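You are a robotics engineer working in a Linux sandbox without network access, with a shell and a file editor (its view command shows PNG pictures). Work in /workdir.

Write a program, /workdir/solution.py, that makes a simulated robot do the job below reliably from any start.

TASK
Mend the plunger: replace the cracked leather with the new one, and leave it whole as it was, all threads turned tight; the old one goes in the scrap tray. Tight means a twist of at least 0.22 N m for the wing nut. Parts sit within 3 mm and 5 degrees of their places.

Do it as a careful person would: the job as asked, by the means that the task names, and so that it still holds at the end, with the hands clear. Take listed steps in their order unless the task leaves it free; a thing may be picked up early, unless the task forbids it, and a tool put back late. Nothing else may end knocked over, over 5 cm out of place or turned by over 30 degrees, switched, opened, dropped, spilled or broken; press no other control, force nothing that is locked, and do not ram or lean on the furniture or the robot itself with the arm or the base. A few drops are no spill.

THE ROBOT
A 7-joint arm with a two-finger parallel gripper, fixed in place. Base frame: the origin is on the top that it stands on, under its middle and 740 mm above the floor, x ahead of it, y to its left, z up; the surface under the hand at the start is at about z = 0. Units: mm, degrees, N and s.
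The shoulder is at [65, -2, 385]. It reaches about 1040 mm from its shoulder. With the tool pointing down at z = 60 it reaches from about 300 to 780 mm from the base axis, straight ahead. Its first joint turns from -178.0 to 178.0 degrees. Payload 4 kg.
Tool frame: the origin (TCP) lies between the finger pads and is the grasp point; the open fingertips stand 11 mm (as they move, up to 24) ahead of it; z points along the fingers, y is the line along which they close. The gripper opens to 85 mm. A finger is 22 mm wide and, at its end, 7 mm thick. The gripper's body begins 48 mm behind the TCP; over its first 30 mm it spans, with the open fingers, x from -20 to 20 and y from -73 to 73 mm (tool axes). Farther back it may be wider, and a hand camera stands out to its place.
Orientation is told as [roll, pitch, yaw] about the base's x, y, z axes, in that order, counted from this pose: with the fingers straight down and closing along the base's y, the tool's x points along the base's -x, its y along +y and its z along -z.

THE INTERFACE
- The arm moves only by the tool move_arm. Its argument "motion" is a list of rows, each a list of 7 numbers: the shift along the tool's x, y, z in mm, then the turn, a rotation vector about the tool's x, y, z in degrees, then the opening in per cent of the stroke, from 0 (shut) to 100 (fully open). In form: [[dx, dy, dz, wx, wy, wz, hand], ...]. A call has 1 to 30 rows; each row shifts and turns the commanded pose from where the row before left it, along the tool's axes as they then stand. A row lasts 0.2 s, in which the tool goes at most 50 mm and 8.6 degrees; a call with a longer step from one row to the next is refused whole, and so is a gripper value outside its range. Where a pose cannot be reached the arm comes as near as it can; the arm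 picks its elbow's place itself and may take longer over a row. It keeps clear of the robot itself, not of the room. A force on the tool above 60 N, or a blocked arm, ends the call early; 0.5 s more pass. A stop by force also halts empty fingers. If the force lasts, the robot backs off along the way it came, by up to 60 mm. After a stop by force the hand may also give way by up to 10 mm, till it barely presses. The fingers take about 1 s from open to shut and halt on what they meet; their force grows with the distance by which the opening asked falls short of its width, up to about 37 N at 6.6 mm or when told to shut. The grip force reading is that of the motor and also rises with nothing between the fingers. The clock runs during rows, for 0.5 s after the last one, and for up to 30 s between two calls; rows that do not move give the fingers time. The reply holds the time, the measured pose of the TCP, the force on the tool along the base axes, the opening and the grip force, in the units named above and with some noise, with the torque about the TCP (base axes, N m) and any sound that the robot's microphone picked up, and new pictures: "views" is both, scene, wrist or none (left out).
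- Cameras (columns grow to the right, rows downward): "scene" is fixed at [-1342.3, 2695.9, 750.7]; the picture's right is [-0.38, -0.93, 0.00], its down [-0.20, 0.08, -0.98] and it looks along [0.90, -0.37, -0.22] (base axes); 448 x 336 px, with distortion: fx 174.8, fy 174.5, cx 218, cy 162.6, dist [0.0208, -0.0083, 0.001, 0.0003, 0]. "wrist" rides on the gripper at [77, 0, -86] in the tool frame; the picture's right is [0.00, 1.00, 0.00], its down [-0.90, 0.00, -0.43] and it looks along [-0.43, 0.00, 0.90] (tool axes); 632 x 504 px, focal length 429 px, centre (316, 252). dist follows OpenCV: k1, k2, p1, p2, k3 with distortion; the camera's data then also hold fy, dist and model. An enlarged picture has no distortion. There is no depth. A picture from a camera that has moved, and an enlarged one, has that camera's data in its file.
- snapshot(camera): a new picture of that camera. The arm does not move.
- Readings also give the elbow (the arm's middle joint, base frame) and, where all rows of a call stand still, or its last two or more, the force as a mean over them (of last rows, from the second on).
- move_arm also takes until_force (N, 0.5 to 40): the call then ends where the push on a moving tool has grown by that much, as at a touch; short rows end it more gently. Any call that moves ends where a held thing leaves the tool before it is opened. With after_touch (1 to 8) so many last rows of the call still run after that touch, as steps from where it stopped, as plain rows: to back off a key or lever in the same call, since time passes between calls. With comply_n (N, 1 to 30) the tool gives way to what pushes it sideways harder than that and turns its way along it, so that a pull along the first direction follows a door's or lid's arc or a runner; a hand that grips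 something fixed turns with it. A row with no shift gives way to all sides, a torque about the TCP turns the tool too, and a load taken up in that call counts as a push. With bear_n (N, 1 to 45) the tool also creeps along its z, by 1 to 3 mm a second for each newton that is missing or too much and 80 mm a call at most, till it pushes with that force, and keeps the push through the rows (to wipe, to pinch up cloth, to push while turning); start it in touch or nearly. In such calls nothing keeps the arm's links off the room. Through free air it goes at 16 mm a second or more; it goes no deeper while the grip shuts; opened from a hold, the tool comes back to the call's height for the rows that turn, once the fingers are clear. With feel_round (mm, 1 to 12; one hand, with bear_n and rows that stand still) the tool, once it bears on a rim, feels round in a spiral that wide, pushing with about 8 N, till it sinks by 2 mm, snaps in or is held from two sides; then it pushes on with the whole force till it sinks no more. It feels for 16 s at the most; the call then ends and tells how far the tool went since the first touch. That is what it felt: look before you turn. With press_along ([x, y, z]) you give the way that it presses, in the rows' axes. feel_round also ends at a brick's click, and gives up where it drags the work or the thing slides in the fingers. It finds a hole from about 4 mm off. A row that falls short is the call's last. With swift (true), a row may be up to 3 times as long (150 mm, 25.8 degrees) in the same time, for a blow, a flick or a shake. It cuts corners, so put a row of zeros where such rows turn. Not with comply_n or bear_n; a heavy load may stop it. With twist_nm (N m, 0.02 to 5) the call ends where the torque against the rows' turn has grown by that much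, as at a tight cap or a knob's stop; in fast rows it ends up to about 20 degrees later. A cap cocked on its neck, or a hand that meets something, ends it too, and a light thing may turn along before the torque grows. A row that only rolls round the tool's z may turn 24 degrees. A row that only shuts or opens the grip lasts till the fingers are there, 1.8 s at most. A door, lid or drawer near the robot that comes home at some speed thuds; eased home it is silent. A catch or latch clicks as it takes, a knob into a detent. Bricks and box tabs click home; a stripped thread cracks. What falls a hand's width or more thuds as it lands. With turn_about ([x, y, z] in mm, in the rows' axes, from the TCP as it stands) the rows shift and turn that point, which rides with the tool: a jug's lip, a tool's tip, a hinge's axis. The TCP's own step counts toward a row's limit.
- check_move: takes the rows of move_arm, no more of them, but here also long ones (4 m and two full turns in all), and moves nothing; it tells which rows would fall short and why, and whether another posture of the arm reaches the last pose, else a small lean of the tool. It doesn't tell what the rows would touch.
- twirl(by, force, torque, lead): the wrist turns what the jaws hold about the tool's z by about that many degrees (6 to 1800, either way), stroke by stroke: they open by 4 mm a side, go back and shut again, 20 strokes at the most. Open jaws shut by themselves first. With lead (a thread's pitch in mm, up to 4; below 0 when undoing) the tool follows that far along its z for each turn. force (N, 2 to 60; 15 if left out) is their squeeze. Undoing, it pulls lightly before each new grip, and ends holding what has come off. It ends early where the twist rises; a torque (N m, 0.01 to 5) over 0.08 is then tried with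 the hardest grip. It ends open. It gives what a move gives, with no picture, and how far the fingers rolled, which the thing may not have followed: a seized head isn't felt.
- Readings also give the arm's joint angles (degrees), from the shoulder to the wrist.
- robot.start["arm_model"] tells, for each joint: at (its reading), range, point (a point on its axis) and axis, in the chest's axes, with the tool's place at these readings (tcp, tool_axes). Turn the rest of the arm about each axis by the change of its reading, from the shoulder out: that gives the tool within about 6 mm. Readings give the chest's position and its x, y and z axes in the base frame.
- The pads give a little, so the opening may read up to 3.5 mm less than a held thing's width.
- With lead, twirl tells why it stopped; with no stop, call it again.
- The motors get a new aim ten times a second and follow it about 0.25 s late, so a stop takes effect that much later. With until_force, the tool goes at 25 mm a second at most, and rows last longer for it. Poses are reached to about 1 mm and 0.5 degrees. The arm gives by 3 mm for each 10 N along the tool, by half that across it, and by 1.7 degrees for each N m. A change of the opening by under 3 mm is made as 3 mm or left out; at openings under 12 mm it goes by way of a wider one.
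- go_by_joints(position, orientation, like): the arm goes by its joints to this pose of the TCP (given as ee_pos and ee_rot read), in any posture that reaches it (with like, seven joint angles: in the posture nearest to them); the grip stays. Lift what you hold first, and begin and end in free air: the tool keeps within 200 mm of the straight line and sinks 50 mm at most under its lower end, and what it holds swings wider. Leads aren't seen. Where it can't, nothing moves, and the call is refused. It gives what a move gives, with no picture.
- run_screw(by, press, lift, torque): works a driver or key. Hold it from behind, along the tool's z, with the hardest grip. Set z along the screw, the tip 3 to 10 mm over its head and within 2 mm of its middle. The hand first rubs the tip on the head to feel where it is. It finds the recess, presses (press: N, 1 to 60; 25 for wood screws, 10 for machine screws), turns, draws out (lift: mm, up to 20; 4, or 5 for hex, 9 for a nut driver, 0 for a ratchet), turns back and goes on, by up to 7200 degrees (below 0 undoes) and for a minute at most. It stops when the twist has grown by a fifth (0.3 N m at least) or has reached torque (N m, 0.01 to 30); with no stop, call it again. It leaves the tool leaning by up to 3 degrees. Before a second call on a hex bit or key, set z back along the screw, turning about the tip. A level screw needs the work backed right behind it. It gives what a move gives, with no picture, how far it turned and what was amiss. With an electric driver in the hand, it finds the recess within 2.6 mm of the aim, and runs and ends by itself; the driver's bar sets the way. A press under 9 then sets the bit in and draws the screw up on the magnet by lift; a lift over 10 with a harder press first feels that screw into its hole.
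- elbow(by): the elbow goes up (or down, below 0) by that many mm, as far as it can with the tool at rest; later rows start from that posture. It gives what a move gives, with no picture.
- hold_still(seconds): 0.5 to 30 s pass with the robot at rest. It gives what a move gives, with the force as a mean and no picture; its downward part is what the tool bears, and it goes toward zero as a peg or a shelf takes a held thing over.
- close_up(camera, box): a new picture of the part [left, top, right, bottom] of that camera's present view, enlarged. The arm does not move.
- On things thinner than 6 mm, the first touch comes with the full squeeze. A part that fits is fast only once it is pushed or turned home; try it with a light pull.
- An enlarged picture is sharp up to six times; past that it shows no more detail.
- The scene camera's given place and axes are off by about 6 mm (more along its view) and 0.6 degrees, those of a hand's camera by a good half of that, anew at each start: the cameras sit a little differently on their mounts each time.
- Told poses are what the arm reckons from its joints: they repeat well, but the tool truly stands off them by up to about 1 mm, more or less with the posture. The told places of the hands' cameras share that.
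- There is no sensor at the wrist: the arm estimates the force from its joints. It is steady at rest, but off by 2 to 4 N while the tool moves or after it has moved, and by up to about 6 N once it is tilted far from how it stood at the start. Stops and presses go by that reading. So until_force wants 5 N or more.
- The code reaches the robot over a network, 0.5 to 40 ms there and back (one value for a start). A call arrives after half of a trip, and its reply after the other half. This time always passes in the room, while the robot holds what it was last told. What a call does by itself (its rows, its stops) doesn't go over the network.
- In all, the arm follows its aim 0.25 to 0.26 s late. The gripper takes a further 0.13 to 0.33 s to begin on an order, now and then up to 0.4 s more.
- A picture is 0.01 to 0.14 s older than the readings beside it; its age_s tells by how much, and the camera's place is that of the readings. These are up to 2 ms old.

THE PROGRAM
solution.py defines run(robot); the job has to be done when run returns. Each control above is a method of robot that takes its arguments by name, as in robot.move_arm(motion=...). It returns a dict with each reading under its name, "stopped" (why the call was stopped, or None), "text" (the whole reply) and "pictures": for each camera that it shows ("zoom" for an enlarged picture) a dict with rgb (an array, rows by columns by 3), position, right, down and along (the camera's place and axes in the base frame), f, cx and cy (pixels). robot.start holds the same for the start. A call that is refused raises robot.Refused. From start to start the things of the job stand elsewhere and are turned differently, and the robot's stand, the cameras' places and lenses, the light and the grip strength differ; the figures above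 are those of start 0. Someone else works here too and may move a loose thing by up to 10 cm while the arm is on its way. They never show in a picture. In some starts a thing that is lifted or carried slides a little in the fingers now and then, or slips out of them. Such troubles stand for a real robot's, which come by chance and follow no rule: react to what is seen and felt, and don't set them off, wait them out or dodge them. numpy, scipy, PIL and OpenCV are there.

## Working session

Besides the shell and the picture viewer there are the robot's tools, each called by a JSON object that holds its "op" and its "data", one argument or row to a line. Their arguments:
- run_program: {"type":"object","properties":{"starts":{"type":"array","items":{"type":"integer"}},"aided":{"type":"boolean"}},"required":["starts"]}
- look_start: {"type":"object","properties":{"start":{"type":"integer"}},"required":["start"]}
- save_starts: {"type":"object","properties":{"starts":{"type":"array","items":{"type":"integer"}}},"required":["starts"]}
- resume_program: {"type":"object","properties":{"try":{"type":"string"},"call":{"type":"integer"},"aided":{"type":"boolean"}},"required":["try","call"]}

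Start 0 reads:
t: 0.0
ee_pos: [165.3, 412.9, 402.6]
ee_rot: [0.0, 0.0, 0.0]
ft_force: [-0.1, 0.1, -0.2]
moment: [-0.02, -0.01, -0.02]
finger_gap: 85.3
gripper_force: 0.0
joint angles: [72.7, 16.9, -3.9, 87.1, 1.2, 76.1, 103.3]
elbow: [101.0, 115.1, 788.0]
chest position: [-0.0, 0.1, 384.7]
chest axes: [[1.0, 0.0, 0.0], [0.0, 1.0, 0.0], [0.0, 0.0, 1.0]]
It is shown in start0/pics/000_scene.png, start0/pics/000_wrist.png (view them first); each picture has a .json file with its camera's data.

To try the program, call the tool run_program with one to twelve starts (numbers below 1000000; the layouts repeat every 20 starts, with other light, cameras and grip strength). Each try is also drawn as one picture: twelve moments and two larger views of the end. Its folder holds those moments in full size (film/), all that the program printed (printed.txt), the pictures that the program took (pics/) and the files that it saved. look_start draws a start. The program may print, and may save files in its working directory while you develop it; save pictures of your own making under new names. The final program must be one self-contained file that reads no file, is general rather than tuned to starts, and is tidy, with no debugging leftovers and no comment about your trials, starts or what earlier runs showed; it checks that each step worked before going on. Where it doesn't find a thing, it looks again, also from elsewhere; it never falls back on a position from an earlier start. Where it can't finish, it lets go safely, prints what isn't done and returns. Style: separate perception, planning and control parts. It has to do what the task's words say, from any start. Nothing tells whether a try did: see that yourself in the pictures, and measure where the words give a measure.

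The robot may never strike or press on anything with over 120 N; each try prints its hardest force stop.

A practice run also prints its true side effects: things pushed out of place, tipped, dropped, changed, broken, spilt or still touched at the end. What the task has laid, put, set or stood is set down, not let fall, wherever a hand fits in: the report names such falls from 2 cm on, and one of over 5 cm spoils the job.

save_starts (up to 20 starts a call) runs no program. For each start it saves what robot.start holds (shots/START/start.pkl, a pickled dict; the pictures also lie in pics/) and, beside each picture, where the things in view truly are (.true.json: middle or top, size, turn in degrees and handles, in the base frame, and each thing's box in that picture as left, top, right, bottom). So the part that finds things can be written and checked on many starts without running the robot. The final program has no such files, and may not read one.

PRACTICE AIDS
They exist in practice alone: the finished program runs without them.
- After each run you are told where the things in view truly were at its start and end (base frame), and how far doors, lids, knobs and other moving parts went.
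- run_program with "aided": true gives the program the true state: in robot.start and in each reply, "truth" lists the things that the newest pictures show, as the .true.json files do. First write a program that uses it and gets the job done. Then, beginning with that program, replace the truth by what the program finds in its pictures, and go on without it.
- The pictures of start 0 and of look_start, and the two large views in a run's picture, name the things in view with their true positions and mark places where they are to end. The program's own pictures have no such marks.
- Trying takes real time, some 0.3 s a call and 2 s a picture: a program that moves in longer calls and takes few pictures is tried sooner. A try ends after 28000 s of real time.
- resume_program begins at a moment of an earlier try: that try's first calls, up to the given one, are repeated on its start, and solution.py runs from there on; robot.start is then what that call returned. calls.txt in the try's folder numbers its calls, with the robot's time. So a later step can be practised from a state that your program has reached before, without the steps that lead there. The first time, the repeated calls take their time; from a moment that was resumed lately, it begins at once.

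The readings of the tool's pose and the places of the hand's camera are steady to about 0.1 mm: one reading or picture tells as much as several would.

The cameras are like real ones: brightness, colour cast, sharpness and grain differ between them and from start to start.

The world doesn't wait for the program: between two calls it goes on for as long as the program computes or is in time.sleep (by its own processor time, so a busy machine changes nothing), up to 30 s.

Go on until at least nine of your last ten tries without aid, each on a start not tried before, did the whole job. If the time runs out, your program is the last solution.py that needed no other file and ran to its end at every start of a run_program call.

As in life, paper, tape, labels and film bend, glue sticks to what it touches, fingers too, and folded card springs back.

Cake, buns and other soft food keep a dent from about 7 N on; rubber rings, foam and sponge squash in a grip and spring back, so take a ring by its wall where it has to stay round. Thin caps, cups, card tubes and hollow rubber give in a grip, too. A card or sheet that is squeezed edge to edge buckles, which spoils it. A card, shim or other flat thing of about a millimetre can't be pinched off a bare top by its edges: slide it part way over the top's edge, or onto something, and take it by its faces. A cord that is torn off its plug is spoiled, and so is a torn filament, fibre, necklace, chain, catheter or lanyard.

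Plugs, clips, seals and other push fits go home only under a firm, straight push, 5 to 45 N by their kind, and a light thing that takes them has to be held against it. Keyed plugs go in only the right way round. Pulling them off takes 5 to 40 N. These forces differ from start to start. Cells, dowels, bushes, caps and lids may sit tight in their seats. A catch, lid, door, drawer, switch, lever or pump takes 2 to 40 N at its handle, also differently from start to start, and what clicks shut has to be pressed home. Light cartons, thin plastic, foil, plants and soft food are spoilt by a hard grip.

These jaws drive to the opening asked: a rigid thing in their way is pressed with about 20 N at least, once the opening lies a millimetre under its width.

```bash
cd /workdir; ls -laR . | head -50; cat start0/pics/*.json; nproc; free -g; python3 -V
```

```text
.:
total 16
drwxr-xr-x  4 agent agent 4096 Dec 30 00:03 .
drwxr-xr-x 22 root  root  4096 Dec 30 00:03 ..
drwxr-xr-x  2 agent agent 4096 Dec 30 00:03 pics
drwxr-xr-x  3 agent agent 4096 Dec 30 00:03 start0

./pics:
total 8
drwxr-xr-x 2 agent agent 4096 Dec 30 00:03 .
drwxr-xr-x 4 agent agent 4096 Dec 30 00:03 ..

./start0:
total 12
drwxr-xr-x 3 agent agent 4096 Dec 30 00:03 .
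drwxr-xr-x 4 agent agent 4096 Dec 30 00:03 ..
drwxr-xr-x 2 agent agent 4096 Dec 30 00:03 pics

./start0/pics:
total 604
drwxr-xr-x 2 agent agent   4096 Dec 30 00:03 .
drwxr-xr-x 3 agent agent   4096 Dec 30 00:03 ..
-rw-r--r-- 1 agent agent    274 Jan  1  1970 000_scene.json
-rw-r--r-- 1 agent agent 237854 Jan  1  1970 000_scene.png
-rw-r--r-- 1 agent agent    192 Jan  1  1970 000_wrist.json
-rw-r--r-- 1 agent agent 357574 Jan  1  1970 000_wrist.png
{"position": [-1342.3, 2695.9, 750.7], "right": [-0.3794, -0.9252, 0.0], "down": [-0.2042, 0.0837, -0.9753], "along": [0.9024, -0.37, -0.2207], "f": 174.8, "cx": 218.0, "cy": 162.6, "fy": 174.5, "dist": [0.0208, -0.0083, 0.001, 0.0003, 0], "model": "radial", "age_s": 0.117}{"position": [87.7, 412.6, 489.8], "right": [0.0013, 1.0, 0.0004], "down": [0.9016, -0.0013, 0.4324], "along": [0.4324, -0.0002, -0.9016], "f": 429.3, "cx": 316.0, "cy": 252.0, "age_s": 0.098}2
               total        used        free      shared  buff/cache   available
Mem:               3           0           3           0           0           3
Swap:              0           0           0
Python 3.13.15
```

View /workdir/start0/pics/000_scene.png

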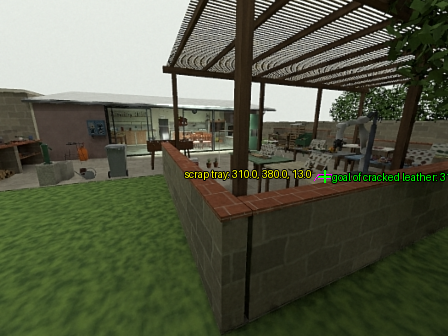

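View /workdir/start0/pics/000_wrist.png

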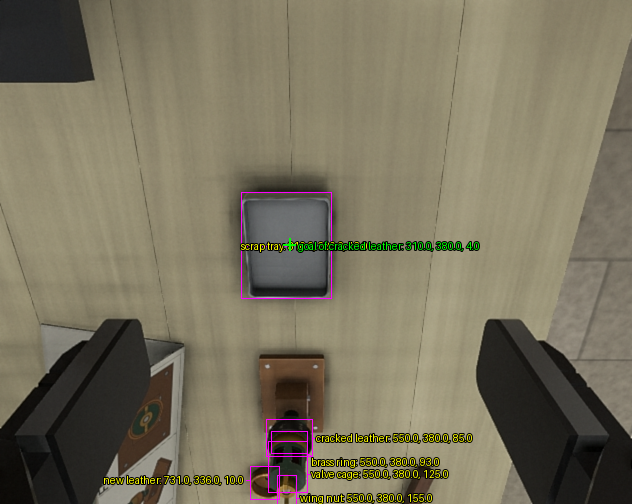

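{"op": "save_starts", "data": {
  "starts": [0,1,2,3,4,5,6,7,8,9,10,11,12,13,14,15,16,17,18,19]
}}

```text
shots/0: start.pkl, pics/000_scene.true.json, pics/000_wrist.true.json
shots/1: start.pkl, pics/000_scene.true.json, pics/000_wrist.true.json
shots/2: start.pkl, pics/000_scene.true.json, pics/000_wrist.true.json
shots/3: start.pkl, pics/000_scene.true.json, pics/000_wrist.true.json
shots/4: start.pkl, pics/000_scene.true.json, pics/000_wrist.true.json
shots/5: start.pkl, pics/000_scene.true.json, pics/000_wrist.true.json
shots/6: start.pkl, pics/000_scene.true.json, pics/000_wrist.true.json
shots/7: start.pkl, pics/000_scene.true.json, pics/000_wrist.true.json
shots/8: start.pkl, pics/000_scene.true.json, pics/000_wrist.true.json
shots/9: start.pkl, pics/000_scene.true.json, pics/000_wrist.true.json
shots/10: start.pkl, pics/000_scene.true.json, pics/000_wrist.true.json
shots/11: start.pkl, pics/000_scene.true.json, pics/000_wrist.true.json
shots/12: start.pkl, pics/000_scene.true.json, pics/000_wrist.true.json
shots/13: start.pkl, pics/000_scene.true.json, pics/000_wrist.true.json
shots/14: start.pkl, pics/000_scene.true.json, pics/000_wrist.true.json
shots/15: start.pkl, pics/000_scene.true.json, pics/000_wrist.true.json
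shots/16: start.pkl, pics/000_scene.true.json, pics/000_wrist.true.json
shots/17: start.pkl, pics/000_scene.true.json, pics/000_wrist.true.json
shots/18: start.pkl, pics/000_scene.true.json, pics/000_wrist.true.json
shots/19: start.pkl, pics/000_scene.true.json, pics/000_wrist.true.json
```

{"op": "look_start", "data": {
  "start": 1
}}

```text
t: 0.0
ee_pos: [185.3, 412.3, 378.3]
ee_rot: [0.0, 0.0, 0.0]
ft_force: [0.0, -0.1, 0.2]
moment: [0.0, -0.01, 0.01]
finger_gap: 85.2
gripper_force: 0.0
joint angles: [69.2, 18.5, -5.1, 89.5, 1.7, 72.2, 105.5]
elbow: [112.3, 121.9, 784.1]
chest position: [-0.2, 0.1, 384.8]
chest axes: [[1.0, -0.0002, 0.0], [0.0002, 1.0, 0.0], [0.0, 0.0, 1.0]]
pictures: runs/002_start1/pics/000_scene.png, runs/002_start1/pics/000_wrist.png
```

```bash
cd /workdir; cat shots/0/pics/000_wrist.true.json; echo; cat shots/0/pics/000_scene.true.json; echo; python3 -c "
import pickle
d=pickle.load(open('shots/0/start.pkl','rb'))
for k,v in d.items():
    if k!='pictures': print(k,v)
for k,v in d['pictures'].items(): print(k,{a:b for a,b in v.items() if a!='rgb'})
"
python3 -c "
import json,pickle
for s in range(20):
    d=pickle.load(open(f'shots/{s}/start.pkl','rb'))
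    print(s,d['ee_pos'],d['ee_rot'],d['pictures']['wrist']['f'],d['pictures']['wrist']['rgb'].shape,d['pictures']['scene']['position'])
    t=json.load(open(f'shots/{s}/pics/000_wrist.true.json'))
    print('   ',json.dumps(t)[:1500])
"; pip list 2>/dev/null
```

```text
{"time_s": 0.0, "things": [{"name": "new leather", "centre": [731.0, 336.0, 10.0], "size": [58.0, 58.0, 19.0], "yaw": -98.0, "tilt": 0, "foot_top_z": [0.0, 19.0], "box": [250, 466, 279, 499]}, {"name": "brass ring", "centre": [550.0, 380.0, 93.0], "size": [45.0, 45.0, 28.0], "yaw": 180.0, "tilt": 0, "foot_top_z": [79.0, 107.0], "box": [271, 431, 307, 453]}, {"name": "valve cage", "centre": [550.0, 380.0, 125.0], "size": [45.0, 45.0, 36.0], "yaw": -180.0, "tilt": 0, "foot_top_z": [107.0, 143.0], "box": [268, 441, 307, 492]}, {"name": "wing nut", "centre": [550.0, 380.0, 155.0], "size": [48.0, 21.0, 24.0], "yaw": -180.0, "tilt": 0, "foot_top_z": [143.0, 167.0], "box": [277, 475, 296, 504]}, {"name": "cracked leather", "centre": [550.0, 380.0, 85.0], "size": [58.0, 58.0, 19.0], "yaw": 180.0, "tilt": 0, "foot_top_z": [75.0, 94.0], "box": [266, 419, 312, 456]}, {"name": "scrap tin", "top": [310.0, 380.0, 4.0], "size": [124.0, 94.0], "yaw": 180.0}, {"name": "scrap tray", "centre": [310.0, 380.0, 13.0], "size": [130.0, 100.0, 25.0], "yaw": 180.0, "tilt": 0, "foot_top_z": [0.0, 25.0], "box": [241, 192, 331, 298]}]}
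{"time_s": 0.0, "things": [{"name": "new leather", "centre": [731.0, 336.0, 10.0], "size": [58.0, 58.0, 19.0], "yaw": -98.0, "tilt": 0, "foot_top_z": [0.0, 19.0]}, {"name": "brass ring", "centre": [550.0, 380.0, 93.0], "size": [45.0, 45.0, 28.0], "yaw": 180.0, "tilt": 0, "foot_top_z": [79.0, 107.0]}, {"name": "valve cage", "centre": [550.0, 380.0, 125.0], "size": [45.0, 45.0, 36.0], "yaw": -180.0, "tilt": 0, "foot_top_z": [107.0, 143.0]}, {"name": "wing nut", "centre": [550.0, 380.0, 155.0], "size": [48.0, 21.0, 24.0], "yaw": -180.0, "tilt": 0, "foot_top_z": [143.0, 167.0]}, {"name": "cracked leather", "centre": [550.0, 380.0, 85.0], "size": [58.0, 58.0, 19.0], "yaw": 180.0, "tilt": 0, "foot_top_z": [75.0, 94.0]}, {"name": "scrap tin", "top": [310.0, 380.0, 4.0], "size": [124.0, 94.0], "yaw": 180.0}, {"name": "scrap tray", "centre": [310.0, 380.0, 13.0], "size": [130.0, 100.0, 25.0], "yaw": 180.0, "tilt": 0, "foot_top_z": [0.0, 25.0], "box": [318, 174, 331, 178]}]}
stopped None
text t: 0.0
ee_pos: [165.3, 412.9, 402.6]
ee_rot: [0.0, 0.0, 0.0]
ft_force: [-0.1, 0.1, -0.2]
moment: [-0.02, -0.01, -0.02]
finger_gap: 85.3
gripper_force: 0.0
joint angles: [72.7, 16.9, -3.9, 87.1, 1.2, 76.1, 103.3]
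elbow: [101.0, 115.1, 788.0]
chest position: [-0.0, 0.1, 384.7]
chest axes: [[1.0, 0.0, 0.0], [0.0, 1.0, 0.0], [0.0, 0.0, 1.0]]
t 0.0
ee_pos [165.3, 412.9, 402.6]
ee_rot [0.0, 0.0, 0.0]
ft_force [-0.1, 0.1, -0.2]
moment [-0.02, -0.01, -0.02]
finger_gap 85.3
gripper_force 0.0
joint angles [72.7, 16.9, -3.9, 87.1, 1.2, 76.1, 103.3]
elbow [101.0, 115.1, 788.0]
chest position [-0.0, 0.1, 384.7]
chest axes [[1.0, 0.0, 0.0], [0.0, 1.0, 0.0], [0.0, 0.0, 1.0]]
arm_model {'at': [72.71, 16.86, -3.86, 87.08, 1.21, 76.13, 103.25], 'range': [[-175.0, 175.0], [-126.0, 126.0], [-175.0, 175.0], [2.0, 145.0], [-175.0, 175.0], [-117.0, 117.0], [-175.0, 175.0]], 'point': [[60.0, 0.0, -128.3], [65.1, -1.6, 0.0], [89.4, 54.8, 201.4], [101.3, 114.5, 402.8], [141.7, 312.9, 352.9], [165.2, 413.0, 327.4], [165.2, 412.9, 160.0]], 'axis': [[0.0, 0.0, 1.0], [-0.9548, 0.2971, 0.0], [-0.0862, -0.277, -0.957], [-0.9718, 0.235, 0.0195], [-0.2236, -0.9446, 0.2403], [-0.9732, 0.2301, -0.0009], [-0.0008, 0.0007, 1.0]], 'slides': [False, False, False, False, False, False, False], 'tcp': [165.3, 412.8, 17.9], 'tool_axes': [[-1.0, 0.0008, -0.0008], [0.0008, 1.0, -0.0007], [0.0008, -0.0007, -1.0]]}
scene {'position': array([-1342.3,  2695.9,   750.7]), 'right': array([-0.3794, -0.9252,  0.    ]), 'down': array([-0.2042,  0.0837, -0.9753]), 'along': array([ 0.9024, -0.37  , -0.2207]), 'f': 174.8, 'cx': 218.0, 'cy': 162.6, 'fy': 174.5, 'dist': array([ 0.0208, -0.0083,  0.001 ,  0.0003,  0.    ]), 'model': 'radial', 'age_s': 0.117}
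wrist {'position': array([ 87.7, 412.6, 489.8]), 'right': array([1.3e-03, 1.0e+00, 4.0e-04]), 'down': array([ 0.9016, -0.0013,  0.4324]), 'along': array([ 4.324e-01, -2.000e-04, -9.016e-01]), 'f': 429.3, 'cx': 316.0, 'cy': 252.0, 'age_s': 0.098}
0 [165.3, 412.9, 402.6] [0.0, 0.0, 0.0] 429.3 (504, 632, 3) [-1342.3  2695.9   750.7]
    {"time_s": 0.0, "things": [{"name": "new leather", "centre": [731.0, 336.0, 10.0], "size": [58.0, 58.0, 19.0], "yaw": -98.0, "tilt": 0, "foot_top_z": [0.0, 19.0], "box": [250, 466, 279, 499]}, {"name": "brass ring", "centre": [550.0, 380.0, 93.0], "size": [45.0, 45.0, 28.0], "yaw": 180.0, "tilt": 0, "foot_top_z": [79.0, 107.0], "box": [271, 431, 307, 453]}, {"name": "valve cage", "centre": [550.0, 380.0, 125.0], "size": [45.0, 45.0, 36.0], "yaw": -180.0, "tilt": 0, "foot_top_z": [107.0, 143.0], "box": [268, 441, 307, 492]}, {"name": "wing nut", "centre": [550.0, 380.0, 155.0], "size": [48.0, 21.0, 24.0], "yaw": -180.0, "tilt": 0, "foot_top_z": [143.0, 167.0], "box": [277, 475, 296, 504]}, {"name": "cracked leather", "centre": [550.0, 380.0, 85.0], "size": [58.0, 58.0, 19.0], "yaw": 180.0, "tilt": 0, "foot_top_z": [75.0, 94.0], "box": [266, 419, 312, 456]}, {"name": "scrap tin", "top": [310.0, 380.0, 4.0], "size": [124.0, 94.0], "yaw": 180.0}, {"name": "scrap tray", "centre": [310.0, 380.0, 13.0], "size": [130.0, 100.0, 25.0], "yaw": 180.0, "tilt": 0, "foot_top_z": [0.0, 25.0], "box": [241, 192, 331, 298]}]}
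1 [185.3, 412.3, 378.3] [0.0, 0.0, 0.0] 429.3 (504, 632, 3) [1858.2 1103.8 1462.7]
    {"time_s": 0.0, "things": [{"name": "new leather", "centre": [509.0, 269.0, 10.0], "size": [58.0, 58.0, 19.0], "yaw": 101.0, "tilt": 0, "foot_top_z": [0.0, 19.0], "box": [189, 353, 234, 393]}, {"name": "brass ring", "centre": [339.0, 368.0, 93.0], "size": [45.0, 45.0, 28.0], "yaw": 45.0, "tilt": 0, "foot_top_z": [79.0, 107.0], "box": [250, 276, 296, 303]}, {"name": "valve cage", "centre": [339.0, 368.0, 125.0], "size": [45.0, 45.0, 36.0], "yaw": 45.0, "tilt": 0, "foot_top_z": [107.0, 143.0], "box": [244, 285, 295, 346]}, {"name": "wing nut", "centre": [339.0, 368.0, 155.0], "size": [48.0, 21.0, 24.0], "yaw": 45.0, "tilt": 0, "foot_top_z": [143.0, 167.0], "box": [244, 317, 288, 358]}, {"name": "cracked leather", "centre": [339.0, 368.0, 85.0], "size": [58.0, 58.0, 19.0], "yaw": 45.0, "tilt": 0, "foot_top_z": [75.0, 94.0], "box": [245, 267, 302, 315]}, {"name": "scrap tin", "top": [509.0, 537.0, 4.0], "size": [124.0, 94.0], "yaw": 45.0}, {"name": "leaflet", "centre": [31.0, 479.0, 133.0], "size": [420.0, 193.0, 265.0], "yaw": 65.0, "tilt": 0, "foot_top_z": [0.0, 265.0], "box": [233, 0, 632, 149]}]}
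2 [402.1, 172.3, 399.4] [0.0, 0.0, 0.0] 429.3 (504, 632, 3) [ 785.9 2448.6 1552.7]
    {"time_s": 0.0, "things": [{"name": "new leather", "centre": [735.0, -37.0, 10.0], "size": [58.0, 58.0, 19.0], "yaw": -93.0, "tilt": 0, "foot_top_z": [0.0, 19.0], "box": [179, 353, 194, 389]}, {"name": "brass ring", "centre": [552.0, -14.0, 93.0], "size": [45.0, 45.0, 28.0], "yaw": 135.0, "tilt": 0, "foot_top_z": [79.0, 107.0], "box": [123, 265, 168, 302]}, {"name": "valve cage", "centre": [552.0, -14.0, 125.0], "size": [45.0, 45.0, 36.0], "yaw": 135.0, "tilt": 0, "foot_top_z": [107.0, 143.0], "box": [101, 274, 161, 332]}, {"name": "wing nut", "centre": [552.0, -14.0, 155.0], "size": [48.0, 21.0, 24.0], "yaw": 135.0, "tilt": 0, "foot_top_z": [143.0, 167.0], "box": [100, 303, 137, 342]}, {"name": "cracked leather", "centre": [552.0, -14.0, 85.0], "size": [58.0, 58.0, 19.0], "yaw": 135.0, "tilt": 0, "foot_top_z": [75.0, 94.0], "box": [116, 257, 175, 309]}, {"name": "scrap tin", "top": [382.0, 156.0, 4.0], "size": [124.0, 94.0], "yaw": 135.0}, {"name": "scrap tray", "centre": [382.0, 156.0, 13.0], "size": [130.0, 100.0, 25.0], "yaw": 135.0, "tilt": 0, "foot_top_z": [0.0, 25.0], "box": [228, 25, 378, 183]}]}
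3 [95.8, 450.4, 346.7] [0.1, -0.1, -0.1] 429.3 (504, 632, 3) [-1338.6  2744.1  1179.1]
    {"time_s": 0.0, "things": [{"name": "new leather", "centre": [455.0, 523.0, 10.0], "size": [58.0, 58.0, 19.0], "yaw": -50.0, "tilt": 0, "foot_top_z": [0.0, 19.0], "box": [350, 391, 395, 431]}, {"name": "brass ring", "centre": [400.0, 380.0, 93.0], "size": [45.0, 45.0, 28.0], "yaw": 180.0, "tilt": 0, "foot_top_z": [79.0, 107.0], "box": [232, 414, 275, 440]}, {"name": "valve cage", "centre": [400.0, 380.0, 125.0], "size": [45.0, 45.0, 36.0], "yaw": 180.0, "tilt": 0, "foot_top_z": [107.0, 143.0], "box": [225, 426, 273, 485]}, {"name": "wing nut", "centre": [400.0, 380.0, 155.0], "size": [48.0, 21.0, 24.0], "yaw": 180.0, "tilt": 0, "foot_top_z": [143.0, 167.0], "box": [234, 464, 258, 504]}, {"name": "cracked leather", "centre": [400.0, 380.0, 85.0], "size": [58.0, 58.0, 19.0], "yaw": 180.0, "tilt": 0, "foot_top_z": [75.0, 94.0], "box": [227, 402, 281, 445]}, {"name": "scrap tin", "top": [160.0, 380.0, 4.0], "size": [124.0, 94.0], "yaw": 180.0}, {"name": "scrap tray", "centre": [160.0, 380.0, 13.0], "size": [130.0, 100.0, 25.0], "yaw": 180.0, "tilt": 0, "foot_top_z": [0.0, 25.0], "box": [191, 135, 299, 262]}]}
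4 [306.0, 343.3, 377.5] [0.0, 0.0, 0.0] 429.3 (504, 632, 3) [-1082.7  3107.6  1439.2]
    {"time_s": 0.0, "things": [{"name": "new leather", "centre": [682.0, 322.0, 10.0], "size": [58.0, 58.0, 19.0], "yaw": 72.0, "tilt": 0, "foot_top_z": [0.0, 19.0], "box": [285, 386, 327, 425]}, {"name": "brass ring", "centre": [500.0, 280.0, 93.0], "size": [45.0, 45.0, 28.0], "yaw": 180.0, "tilt": 0, "foot_top_z": [79.0, 107.0], "box": [237, 314, 282, 344]}, {"name": "valve cage", "centre": [500.0, 280.0, 125.0], "size": [45.0, 45.0, 36.0], "yaw": 180.0, "tilt": 0, "foot_top_z": [107.0, 143.0], "box": [229, 324, 281, 385]}, {"name": "wing nut", "centre": [500.0, 280.0, 155.0], "size": [48.0, 21.0, 24.0], "yaw": 180.0, "tilt": 0, "foot_top_z": [143.0, 167.0], "box": [240, 354, 265, 403]}, {"name": "cracked leather", "centre": [500.0, 280.0, 85.0], "size": [58.0, 58.0, 19.0], "yaw": 180.0, "tilt": 0, "foot_top_z": [75.0, 94.0], "box": [232, 304, 288, 350]}, {"name": "scrap tin", "top": [260.0, 280.0, 4.0], "size": [124.0, 94.0], "yaw": 180.0}, {"name": "scrap tray", "centre": [260.0, 280.0, 13.0], "size": [130.0, 100.0, 25.0], "yaw": 180.0, "tilt": 0, "foot_top_z": [0.0, 25.0], "box": [191, 2, 306, 151]}]}
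5 [213.6, 426.6, 393.8] [0.0, 0.0, -0.1] 429.3 (504, 632, 3) [-1351.   2201.6   842.1]
    {"time_s": 0.0, "things": [{"name": "new leather", "centre": [545.0, 424.0, 10.0], "size": [58.0, 58.0, 19.0], "yaw": 94.0, "tilt": 0, "foot_top_z": [0.0, 19.0], "box": [291, 353, 333, 393]}, {"name": "brass ring", "centre": [450.0, 330.0, 93.0], "size": [45.0, 45.0, 28.0], "yaw": 180.0, "tilt": 0, "foot_top_z": [79.0, 107.0], "box": [206, 338, 249, 364]}, {"name": "valve cage", "centre": [450.0, 330.0, 125.0], "size": [45.0, 45.0, 36.0], "yaw": 180.0, "tilt": 0, "foot_top_z": [107.0, 143.0], "box": [197, 348, 246, 404]}, {"name": "wing nut", "centre": [450.0, 330.0, 155.0], "size": [48.0, 21.0, 24.0], "yaw": 180.0, "tilt": 0, "foot_top_z": [143.0, 167.0], "box": [205, 377, 229, 421]}, {"name": "cracked leather", "centre": [450.0, 330.0, 85.0], "size": [58.0, 58.0, 19.0], "yaw": 180.0, "tilt": 0, "foot_top_z": [75.0, 94.0], "box": [202, 328, 255, 372]}, {"name": "scrap tin", "top": [210.0, 330.0, 4.0], "size": [124.0, 94.0], "yaw": 180.0}, {"name": "scrap tray", "centre": [210.0, 330.0, 13.0], "size": [130.0, 100.0, 25.0], "yaw": 180.0, "tilt": 0, "foot_top_z": [0.0, 25.0], "box": [164, 58, 273, 188]}]}
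6 [253.9, 382.7, 449.3] [-0.1, 0.0, 0.0] 429.3 (504, 632, 3) [-1215.3  2228.1  1175.5]
    {"time_s": 0.0, "things": [{"name": "new leather", "centre": [579.0, 367.0, 10.0], "size": [58.0, 58.0, 19.0], "yaw": 172.0, "tilt": 0, "foot_top_z": [0.0, 19.0], "box": [288, 324, 327, 361]}, {"name": "brass ring", "centre": [450.0, 330.0, 93.0], "size": [45.0, 45.0, 28.0], "yaw": 180.0, "tilt": 0, "foot_top_z": [79.0, 107.0], "box": [255, 279, 293, 301]}, {"name": "valve cage", "centre": [450.0, 330.0, 125.0], "size": [45.0, 45.0, 36.0], "yaw": 180.0, "tilt": 0, "foot_top_z": [107.0, 143.0], "box": [249, 287, 292, 338]}, {"name": "wing nut", "centre": [450.0, 330.0, 155.0], "size": [48.0, 21.0, 24.0], "yaw": 180.0, "tilt": 0, "foot_top_z": [143.0, 167.0], "box": [259, 309, 279, 352]}, {"name": "cracked leather", "centre": [450.0, 330.0, 85.0], "size": [58.0, 58.0, 19.0], "yaw": 180.0, "tilt": 0, "foot_top_z": [75.0, 94.0], "box": [250, 271, 299, 312]}, {"name": "scrap tin", "top": [210.0, 330.0, 4.0], "size": [124.0, 94.0], "yaw": 180.0}, {"name": "scrap tray", "centre": [210.0, 330.0, 13.0], "size": [130.0, 100.0, 25.0], "yaw": 180.0, "tilt": 0, "foot_top_z": [0.0, 25.0], "box": [220, 11, 316, 138]}]}
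7 [92.0, 364.8, 446.9] [0.0, 0.0, -0.1] 429.3 (504, 632, 3) [-1597.   3167.4  1336.7]
    {"time_s": 0.0, "things": [{"name": "new leather", "centre": [631.0, 351.0, 10.0], "size": [58.0, 58.0, 19.0], "yaw": 125.0, "tilt": 0, "foot_top_z": [0.0, 19.0], "box": [290, 428, 324, 460]}, {"name": "brass ring", "centre": [450.0, 380.0, 93.0], "size": [45.0, 45.0, 28.0], "yaw": 180.0, "tilt": 0, "foot_top_z": [79.0, 107.0], "box": [309, 386, 342, 405]}, {"name": "valve cage", "centre": [450.0, 380.0, 125.0], "size": [45.0, 45.0, 36.0], "yaw": 180.0, "tilt": 0, "foot_top_z": [107.0, 143.0], "box": [308, 395, 344, 441]}, {"name": "wing nut", "centre": [450.0, 380.0, 155.0], "size": [48.0, 21.0, 24.0], "yaw": 180.0, "tilt": 0, "foot_top_z": [143.0, 167.0], "box": [318, 422, 335, 457]}, {"name": "cracked leather", "centre": [450.0, 380.0, 85.0], "size": [58.0, 58.0, 19.0], "yaw": 180.0, "tilt": 0, "foot_top_z": [75.0, 94.0], "box": [304, 377, 347, 410]}, {"name": "scrap tin", "top": [210.0, 380.0, 4.0], "size": [124.0, 94.0], "yaw": 180.0}]}
8 [535.2, 93.2, 350.8] [0.0, 0.0, 0.0] 429.3 (504, 632, 3) [3042.8   64.   960. ]
    {"time_s": 0.0, "things": [{"name": "new leather", "centre": [559.0, -86.0, 10.0], "size": [58.0, 58.0, 19.0], "yaw": 147.0, "tilt": 0, "foot_top_z": [0.0, 19.0], "box": [103, 125, 168, 187]}, {"name": "brass ring", "centre": [622.0, 85.0, 93.0], "size": [45.0, 45.0, 28.0], "yaw": 45.0, "tilt": 0, "foot_top_z": [79.0, 107.0], "box": [284, 223, 336, 255]}, {"name": "valve cage", "centre": [622.0, 85.0, 125.0], "size": [45.0, 45.0, 36.0], "yaw": 45.0, "tilt": 0, "foot_top_z": [107.0, 143.0], "box": [280, 233, 339, 303]}, {"name": "wing nut", "centre": [622.0, 85.0, 155.0], "size": [48.0, 21.0, 24.0], "yaw": 45.0, "tilt": 0, "foot_top_z": [143.0, 167.0], "box": [283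, 264, 334, 314]}, {"name": "cracked leather", "centre": [622.0, 85.0, 85.0], "size": [58.0, 58.0, 19.0], "yaw": 45.0, "tilt": 0, "foot_top_z": [75.0, 94.0], "box": [277, 214, 344, 267]}, {"name": "scrap tin", "top": [792.0, 254.0, 4.0], "size": [124.0, 94.0], "yaw": 45.0}, {"name": "leaflet", "centre": [375.0, 133.0, 133.0], "size": [420.0, 193.0, 265.0], "yaw": 39.0, "tilt": 0, "foot_top_z": [0.0, 265.0], "box": [270, 0, 632, 194]}]}
9 [415.4, 238.8, 452.3] [0.0, 0.0, 0.0] 429.3 (504, 632, 3) [5481.1  917.5 1455.2]
    {"time_s": 0.0, "things": [{"name": "new leather", "centre": [513.0, 434.0, 10.0], "size": [58.0, 58.0, 19.0], "yaw": -55.0, "tilt": 0, "foot_top_z": [0.0, 19.0], "box": [446, 176, 495, 223]}, {"name": "brass ring", "centre": [450.0, 280.0, 93.0], "size": [45.0, 45.0, 28.0], "yaw": 180.0, "tilt": 0, "foot_top_z": [79.0, 107.0], "box": [335, 143, 376, 171]}, {"name": "valve cage", "centre": [450.0, 280.0, 125.0], "size": [45.0, 45.0, 36.0], "yaw": 180.0, "tilt": 0, "foot_top_z": [107.0, 143.0], "box": [336, 148, 385, 203]}, {"name": "wing nut", "centre": [450.0, 280.0, 155.0], "size": [48.0, 21.0, 24.0], "yaw": 180.0, "tilt": 0, "foot_top_z": [143.0, 167.0], "box": [350, 159, 374, 212]}, {"name": "cracked leather", "centre": [450.0, 280.0, 85.0], "size": [58.0, 58.0, 19.0], "yaw": 180.0, "tilt": 0, "foot_top_z": [75.0, 94.0], "box": [329, 137, 385, 187]}, {"name": "leaflet", "centre": [480.0, 19.0, 133.0], "size": [420.0, 193.0, 265.0], "yaw": 162.0, "tilt": 0, "foot_top_z": [0.0, 265.0], "box": [0, 0, 258, 422]}]}
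10 [501.1, 210.1, 350.0] [0.0, 0.0, 0.0] 429.3 (504, 632, 3) [ 2126.1 -1944.2  1551.5]
    {"time_s": 0.0, "things": [{"name": "new leather", "centre": [489.0, -81.0, 10.0], "size": [58.0, 58.0, 19.0], "yaw": -125.0, "tilt": 0, "foot_top_z": [0.0, 19.0], "box": [0, 88, 47, 153]}, {"name": "brass ring", "centre": [550.0, 70.0, 93.0], "size": [45.0, 45.0, 28.0], "yaw": 0.0, "tilt": 0, "foot_top_z": [79.0, 107.0], "box": [126, 181, 181, 233]}, {"name": "valve cage", "centre": [550.0, 70.0, 125.0], "size": [45.0, 45.0, 36.0], "yaw": 0.0, "tilt": 0, "foot_top_z": [107.0, 143.0], "box": [97, 190, 173, 260]}, {"name": "wing nut", "centre": [550.0, 70.0, 155.0], "size": [48.0, 21.0, 24.0], "yaw": 0.0, "tilt": 0, "foot_top_z": [143.0, 167.0], "box": [105, 210, 142, 276]}, {"name": "cracked leather", "centre": [550.0, 70.0, 85.0], "size": [58.0, 58.0, 19.0], "yaw": 0.0, "tilt": 0, "foot_top_z": [75.0, 94.0], "box": [116, 173, 189, 241]}, {"name": "scrap tin", "top": [790.0, 70.0, 4.0], "size": [124.0, 94.0], "yaw": 0.0}, {"name": "leaflet", "centre": [363.0, 347.0, 133.0], "size": [420.0, 193.0, 265.0], "yaw": -18.0, "tilt": 0, "foot_top_z": [0.0, 265.0], "box": [297, 0, 632, 376]}]}
11 [455.4, 296.9, 345.4] [0.0, -0.1, 0.0] 429.3 (504, 632, 3) [3843.7 -275.7 1553.1]
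    {"time_s": 0.0, "things": [{"name": "new leather", "centre": [501.0, 29.0, 10.0], "size": [58.0, 58.0, 19.0], "yaw": -113.0, "tilt": 0, "foot_top_z": [0.0, 19.0], "box": [12, 148, 80, 208]}, {"name": "brass ring", "centre": [622.0, 155.0, 93.0], "size": [45.0, 45.0, 28.0], "yaw": 45.0, "tilt": 0, "foot_top_z": [79.0, 107.0], "box": [144, 304, 193, 343]}, {"name": "valve cage", "centre": [622.0, 155.0, 125.0], "size": [45.0, 45.0, 36.0], "yaw": 45.0, "tilt": 0, "foot_top_z": [107.0, 143.0], "box": [148, 316, 187, 379]}, {"name": "wing nut", "centre": [622.0, 155.0, 155.0], "size": [48.0, 21.0, 24.0], "yaw": 45.0, "tilt": 0, "foot_top_z": [143.0, 167.0], "box": [160, 381, 167, 397]}, {"name": "cracked leather", "centre": [622.0, 155.0, 85.0], "size": [58.0, 58.0, 19.0], "yaw": 45.0, "tilt": 0, "foot_top_z": [75.0, 94.0], "box": [136, 294, 201, 350]}, {"name": "scrap tin", "top": [792.0, 325.0, 4.0], "size": [124.0, 94.0], "yaw": 45.0}, {"name": "leaflet", "centre": [449.0, 311.0, 133.0], "size": [420.0, 193.0, 265.0], "yaw": 38.0, "tilt": 0, "foot_top_z": [0.0, 265.0], "box": [99, 0, 632, 436]}]}
12 [190.3, 418.5, 410.7] [0.0, 0.0, -0.1] 429.3 (504, 632, 3) [3166.8 -227.3 1592. ]
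    {"time_s": 0.0, "things": [{"name": "new leather", "centre": [217.0, 615.0, 10.0], "size": [58.0, 58.0, 19.0], "yaw": -26.0, "tilt": 0, "foot_top_z": [0.0, 19.0], "box": [458, 124, 513, 177]}, {"name": "brass ring", "centre": [269.0, 438.0, 93.0], "size": [45.0, 45.0, 28.0], "yaw": 45.0, "tilt": 0, "foot_top_z": [79.0, 107.0], "box": [311, 196, 355, 220]}, {"name": "valve cage", "centre": [269.0, 438.0, 125.0], "size": [45.0, 45.0, 36.0], "yaw": 45.0, "tilt": 0, "foot_top_z": [107.0, 143.0], "box": [311, 203, 360, 261]}, {"name": "wing nut", "centre": [269.0, 438.0, 155.0], "size": [48.0, 21.0, 24.0], "yaw": 45.0, "tilt": 0, "foot_top_z": [143.0, 167.0], "box": [315, 227, 356, 268]}, {"name": "cracked leather", "centre": [269.0, 438.0, 85.0], "size": [58.0, 58.0, 19.0], "yaw": 45.0, "tilt": 0, "foot_top_z": [75.0, 94.0], "box": [305, 189, 361, 236]}, {"name": "scrap tin", "top": [439.0, 608.0, 4.0], "size": [124.0, 94.0], "yaw": 45.0}, {"name": "leaflet", "centre": [-48.0, 491.0, 133.0], "size": [420.0, 193.0, 265.0], "yaw": 38.0, "tilt": 0, "foot_top_z": [0.0, 265.0], "box": [353, 0, 632, 113]}]}
13 [536.9, -85.8, 351.6] [0.0, -0.1, 0.0] 429.3 (504, 632, 3) [-1146.7  3131.6  1442.7]
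    {"time_s": 0.0, "things": [{"name": "new leather", "centre": [700.0, 280.0, 10.0], "size": [58.0, 58.0, 19.0], "yaw": -5.0, "tilt": 0, "foot_top_z": [0.0, 19.0], "box": [610, 254, 632, 302]}, {"name": "scrap tin", "top": [260.0, 280.0, 4.0], "size": [124.0, 94.0], "yaw": 180.0}, {"name": "leaflet", "centre": [450.0, -38.0, 133.0], "size": [420.0, 193.0, 265.0], "yaw": 161.0, "tilt": 0, "foot_top_z": [0.0, 265.0], "box": [179, 0, 498, 397]}]}
14 [494.8, 224.3, 355.1] [0.0, 0.0, 0.0] 429.3 (504, 632, 3) [ 710.3 2480.7 1571.6]
    {"time_s": 0.0, "things": [{"name": "new leather", "centre": [650.0, -163.0, 10.0], "size": [58.0, 58.0, 19.0], "yaw": 95.0, "tilt": 0, "foot_top_z": [0.0, 19.0], "box": [0, 259, 7, 287]}, {"name": "brass ring", "centre": [481.0, 57.0, 93.0], "size": [45.0, 45.0, 28.0], "yaw": 135.0, "tilt": 0, "foot_top_z": [79.0, 107.0], "box": [87, 101, 139, 159]}, {"name": "valve cage", "centre": [481.0, 57.0, 125.0], "size": [45.0, 45.0, 36.0], "yaw": 135.0, "tilt": 0, "foot_top_z": [107.0, 143.0], "box": [41, 105, 128, 177]}, {"name": "wing nut", "centre": [481.0, 57.0, 155.0], "size": [48.0, 21.0, 24.0], "yaw": 135.0, "tilt": 0, "foot_top_z": [143.0, 167.0], "box": [36, 122, 90, 179]}, {"name": "cracked leather", "centre": [481.0, 57.0, 85.0], "size": [58.0, 58.0, 19.0], "yaw": 135.0, "tilt": 0, "foot_top_z": [75.0, 94.0], "box": [71, 93, 149, 168]}, {"name": "scrap tin", "top": [311.0, 226.0, 4.0], "size": [124.0, 94.0], "yaw": 135.0}, {"name": "scrap tray", "centre": [311.0, 226.0, 13.0], "size": [130.0, 100.0, 25.0], "yaw": 135.0, "tilt": 0, "foot_top_z": [0.0, 25.0], "box": [295, 0, 317, 9]}]}
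15 [457.2, 48.7, 442.6] [0.0, 0.0, -0.1] 429.3 (504, 632, 3) [-1371.2  3855.2  1340.7]
    {"time_s": 0.0, "things": [{"name": "brass ring", "centre": [550.0, 380.0, 93.0], "size": [45.0, 45.0, 28.0], "yaw": 180.0, "tilt": 0, "foot_top_z": [79.0, 107.0], "box": [598, 198, 632, 241]}, {"name": "valve cage", "centre": [550.0, 380.0, 125.0], "size": [45.0, 45.0, 36.0], "yaw": 180.0, "tilt": 0, "foot_top_z": [107.0, 143.0], "box": [609, 206, 632, 253]}, {"name": "cracked leather", "centre": [550.0, 380.0, 85.0], "size": [58.0, 58.0, 19.0], "yaw": 180.0, "tilt": 0, "foot_top_z": [75.0, 94.0], "box": [588, 191, 632, 245]}, {"name": "leaflet", "centre": [659.0, 139.0, 133.0], "size": [420.0, 193.0, 265.0], "yaw": -175.0, "tilt": 0, "foot_top_z": [0.0, 265.0], "box": [296, 105, 462, 504]}]}
16 [450.5, 87.9, 443.1] [0.0, 0.1, -0.1] 429.3 (504, 632, 3) [-1565.3  2751.3  1570. ]
    {"time_s": 0.0, "things": [{"name": "new leather", "centre": [411.0, 437.0, 10.0], "size": [58.0, 58.0, 19.0], "yaw": 127.0, "tilt": 0, "foot_top_z": [0.0, 19.0], "box": [599, 59, 632, 115]}, {"name": "brass ring", "centre": [400.0, 280.0, 93.0], "size": [45.0, 45.0, 28.0], "yaw": 180.0, "tilt": 0, "foot_top_z": [79.0, 107.0], "box": [496, 54, 534, 106]}, {"name": "valve cage", "centre": [400.0, 280.0, 125.0], "size": [45.0, 45.0, 36.0], "yaw": 180.0, "tilt": 0, "foot_top_z": [107.0, 143.0], "box": [505, 54, 577, 112]}, {"name": "wing nut", "centre": [400.0, 280.0, 155.0], "size": [48.0, 21.0, 24.0], "yaw": 180.0, "tilt": 0, "foot_top_z": [143.0, 167.0], "box": [536, 53, 573, 117]}, {"name": "cracked leather", "centre": [400.0, 280.0, 85.0], "size": [58.0, 58.0, 19.0], "yaw": 180.0, "tilt": 0, "foot_top_z": [75.0, 94.0], "box": [487, 47, 549, 113]}, {"name": "scrap tin", "top": [160.0, 280.0, 4.0], "size":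 [124.0, 94.0], "yaw": 180.0}, {"name": "leaflet", "centre": [471.0, -11.0, 133.0], "size": [420.0, 193.0, 265.0], "yaw": 168.0, "tilt": 0, "foot_top_z": [0.0, 265.0], "box": [78, 0, 349, 375]}]}
17 [138.7, 438.4, 434.9] [0.0, 0.0, 0.0] 429.3 (504, 632, 3) [-925.4  989.8  864.4]
    {"time_s": 0.0, "things": [{"name": "new leather", "centre": [642.0, 369.0, 10.0], "size": [58.0, 58.0, 19.0], "yaw": -117.0, "tilt": 0, "foot_top_z": [0.0, 19.0], "box": [278, 428, 287, 454]}, {"name": "brass ring", "centre": [500.0, 380.0, 93.0], "size": [45.0, 45.0, 28.0], "yaw": 180.0, "tilt": 0, "foot_top_z": [79.0, 107.0], "box": [250, 399, 285, 420]}, {"name": "valve cage", "centre": [500.0, 380.0, 125.0], "size": [45.0, 45.0, 36.0], "yaw": 180.0, "tilt": 0, "foot_top_z": [107.0, 143.0], "box": [246, 409, 284, 457]}, {"name": "wing nut", "centre": [500.0, 380.0, 155.0], "size": [48.0, 21.0, 24.0], "yaw": 180.0, "tilt": 0, "foot_top_z": [143.0, 167.0], "box": [254, 438, 273, 474]}, {"name": "cracked leather", "centre": [500.0, 380.0, 85.0], "size": [58.0, 58.0, 19.0], "yaw": 180.0, "tilt": 0, "foot_top_z": [75.0, 94.0], "box": [246, 389, 290, 424]}, {"name": "scrap tin", "top": [260.0, 380.0, 4.0], "size": [124.0, 94.0], "yaw": 180.0}, {"name": "scrap tray", "centre": [260.0, 380.0, 13.0], "size": [130.0, 100.0, 25.0], "yaw": 180.0, "tilt": 0, "foot_top_z": [0.0, 25.0], "box": [220, 171, 305, 273]}]}
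18 [280.1, 364.5, 342.5] [0.0, 0.1, -0.1] 429.3 (504, 632, 3) [-1264.6  3073.3   996. ]
    {"time_s": 0.0, "things": [{"name": "new leather", "centre": [805.0, 360.0, 10.0], "size": [58.0, 58.0, 19.0], "yaw": 9.0, "tilt": 0, "foot_top_z": [0.0, 19.0], "box": [295, 477, 334, 504]}, {"name": "brass ring", "centre": [500.0, 380.0, 93.0], "size": [45.0, 45.0, 28.0], "yaw": 180.0, "tilt": 0, "foot_top_z": [79.0, 107.0], "box": [311, 354, 356, 380]}, {"name": "valve cage", "centre": [500.0, 380.0, 125.0], "size": [45.0, 45.0, 36.0], "yaw": 180.0, "tilt": 0, "foot_top_z": [107.0, 143.0], "box": [310, 365, 360, 428]}, {"name": "wing nut", "centre": [500.0, 380.0, 155.0], "size": [48.0, 21.0, 24.0], "yaw": 180.0, "tilt": 0, "foot_top_z": [143.0, 167.0], "box": [324, 401, 348, 450]}, {"name": "cracked leather", "centre": [500.0, 380.0, 85.0], "size": [58.0, 58.0, 19.0], "yaw": 180.0, "tilt": 0, "foot_top_z": [75.0, 94.0], "box": [304, 342, 362, 388]}, {"name": "scrap tin", "top": [260.0, 380.0, 4.0], "size": [124.0, 94.0], "yaw": 180.0}, {"name": "scrap tray", "centre": [260.0, 380.0, 13.0], "size": [130.0, 100.0, 25.0], "yaw": 180.0, "tilt": 0, "foot_top_z": [0.0, 25.0], "box": [278, 37, 395, 186]}]}
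19 [444.7, -143.7, 375.7] [-0.1, -0.1, 0.0] 429.3 (504, 632, 3) [3624.3 -131.3 1400. ]
    {"time_s": 0.0, "things": [{"name": "new leather", "centre": [568.0, -65.0, 10.0], "size": [58.0, 58.0, 19.0], "yaw": 107.0, "tilt": 0, "foot_top_z": [0.0, 19.0], "box": [360, 216, 412, 267]}, {"name": "brass ring", "centre": [552.0, 85.0, 93.0], "size": [45.0, 45.0, 28.0], "yaw": 45.0, "tilt": 0, "foot_top_z": [79.0, 107.0], "box": [528, 238, 581, 281]}, {"name": "valve cage", "centre": [552.0, 85.0, 125.0], "size": [45.0, 45.0, 36.0], "yaw": 45.0, "tilt": 0, "foot_top_z": [107.0, 143.0], "box": [538, 247, 613, 311]}, {"name": "wing nut", "centre": [552.0, 85.0, 155.0], "size": [48.0, 21.0, 24.0], "yaw": 45.0, "tilt": 0, "foot_top_z": [143.0, 167.0], "box": [572, 277, 617, 322]}, {"name": "cracked leather", "centre": [552.0, 85.0, 85.0], "size": [58.0, 58.0, 19.0], "yaw": 45.0, "tilt": 0, "foot_top_z": [75.0, 94.0], "box": [519, 229, 588, 289]}, {"name": "scrap tin", "top": [721.0, 255.0, 4.0], "size": [124.0, 94.0], "yaw": 45.0}, {"name": "press block", "centre": [552.0, -198.0, 11.0], "size": [90.0, 22.0, 22.0], "yaw": 33.0, "tilt": 0, "foot_top_z": [0.0, 22.0], "box": [234, 187, 298, 266]}]}
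```

```bash
cd /workdir; mkdir -p dev; python3 -c "
import cv2,numpy as np
for k in range(2):
    ims=[cv2.imread(f'shots/{s}/pics/000_wrist.png') for s in range(k*10,k*10+10)]
    ims=[cv2.resize(i,(500,400)) for i in ims]+[np.zeros((400,500,3),np.uint8)]*2
    cv2.imwrite(f'dev/m{k}.png',np.vstack([np.hstack(ims[i*4:i*4+4]) for i in range(3)]))
"
```

```text
(no output)
```

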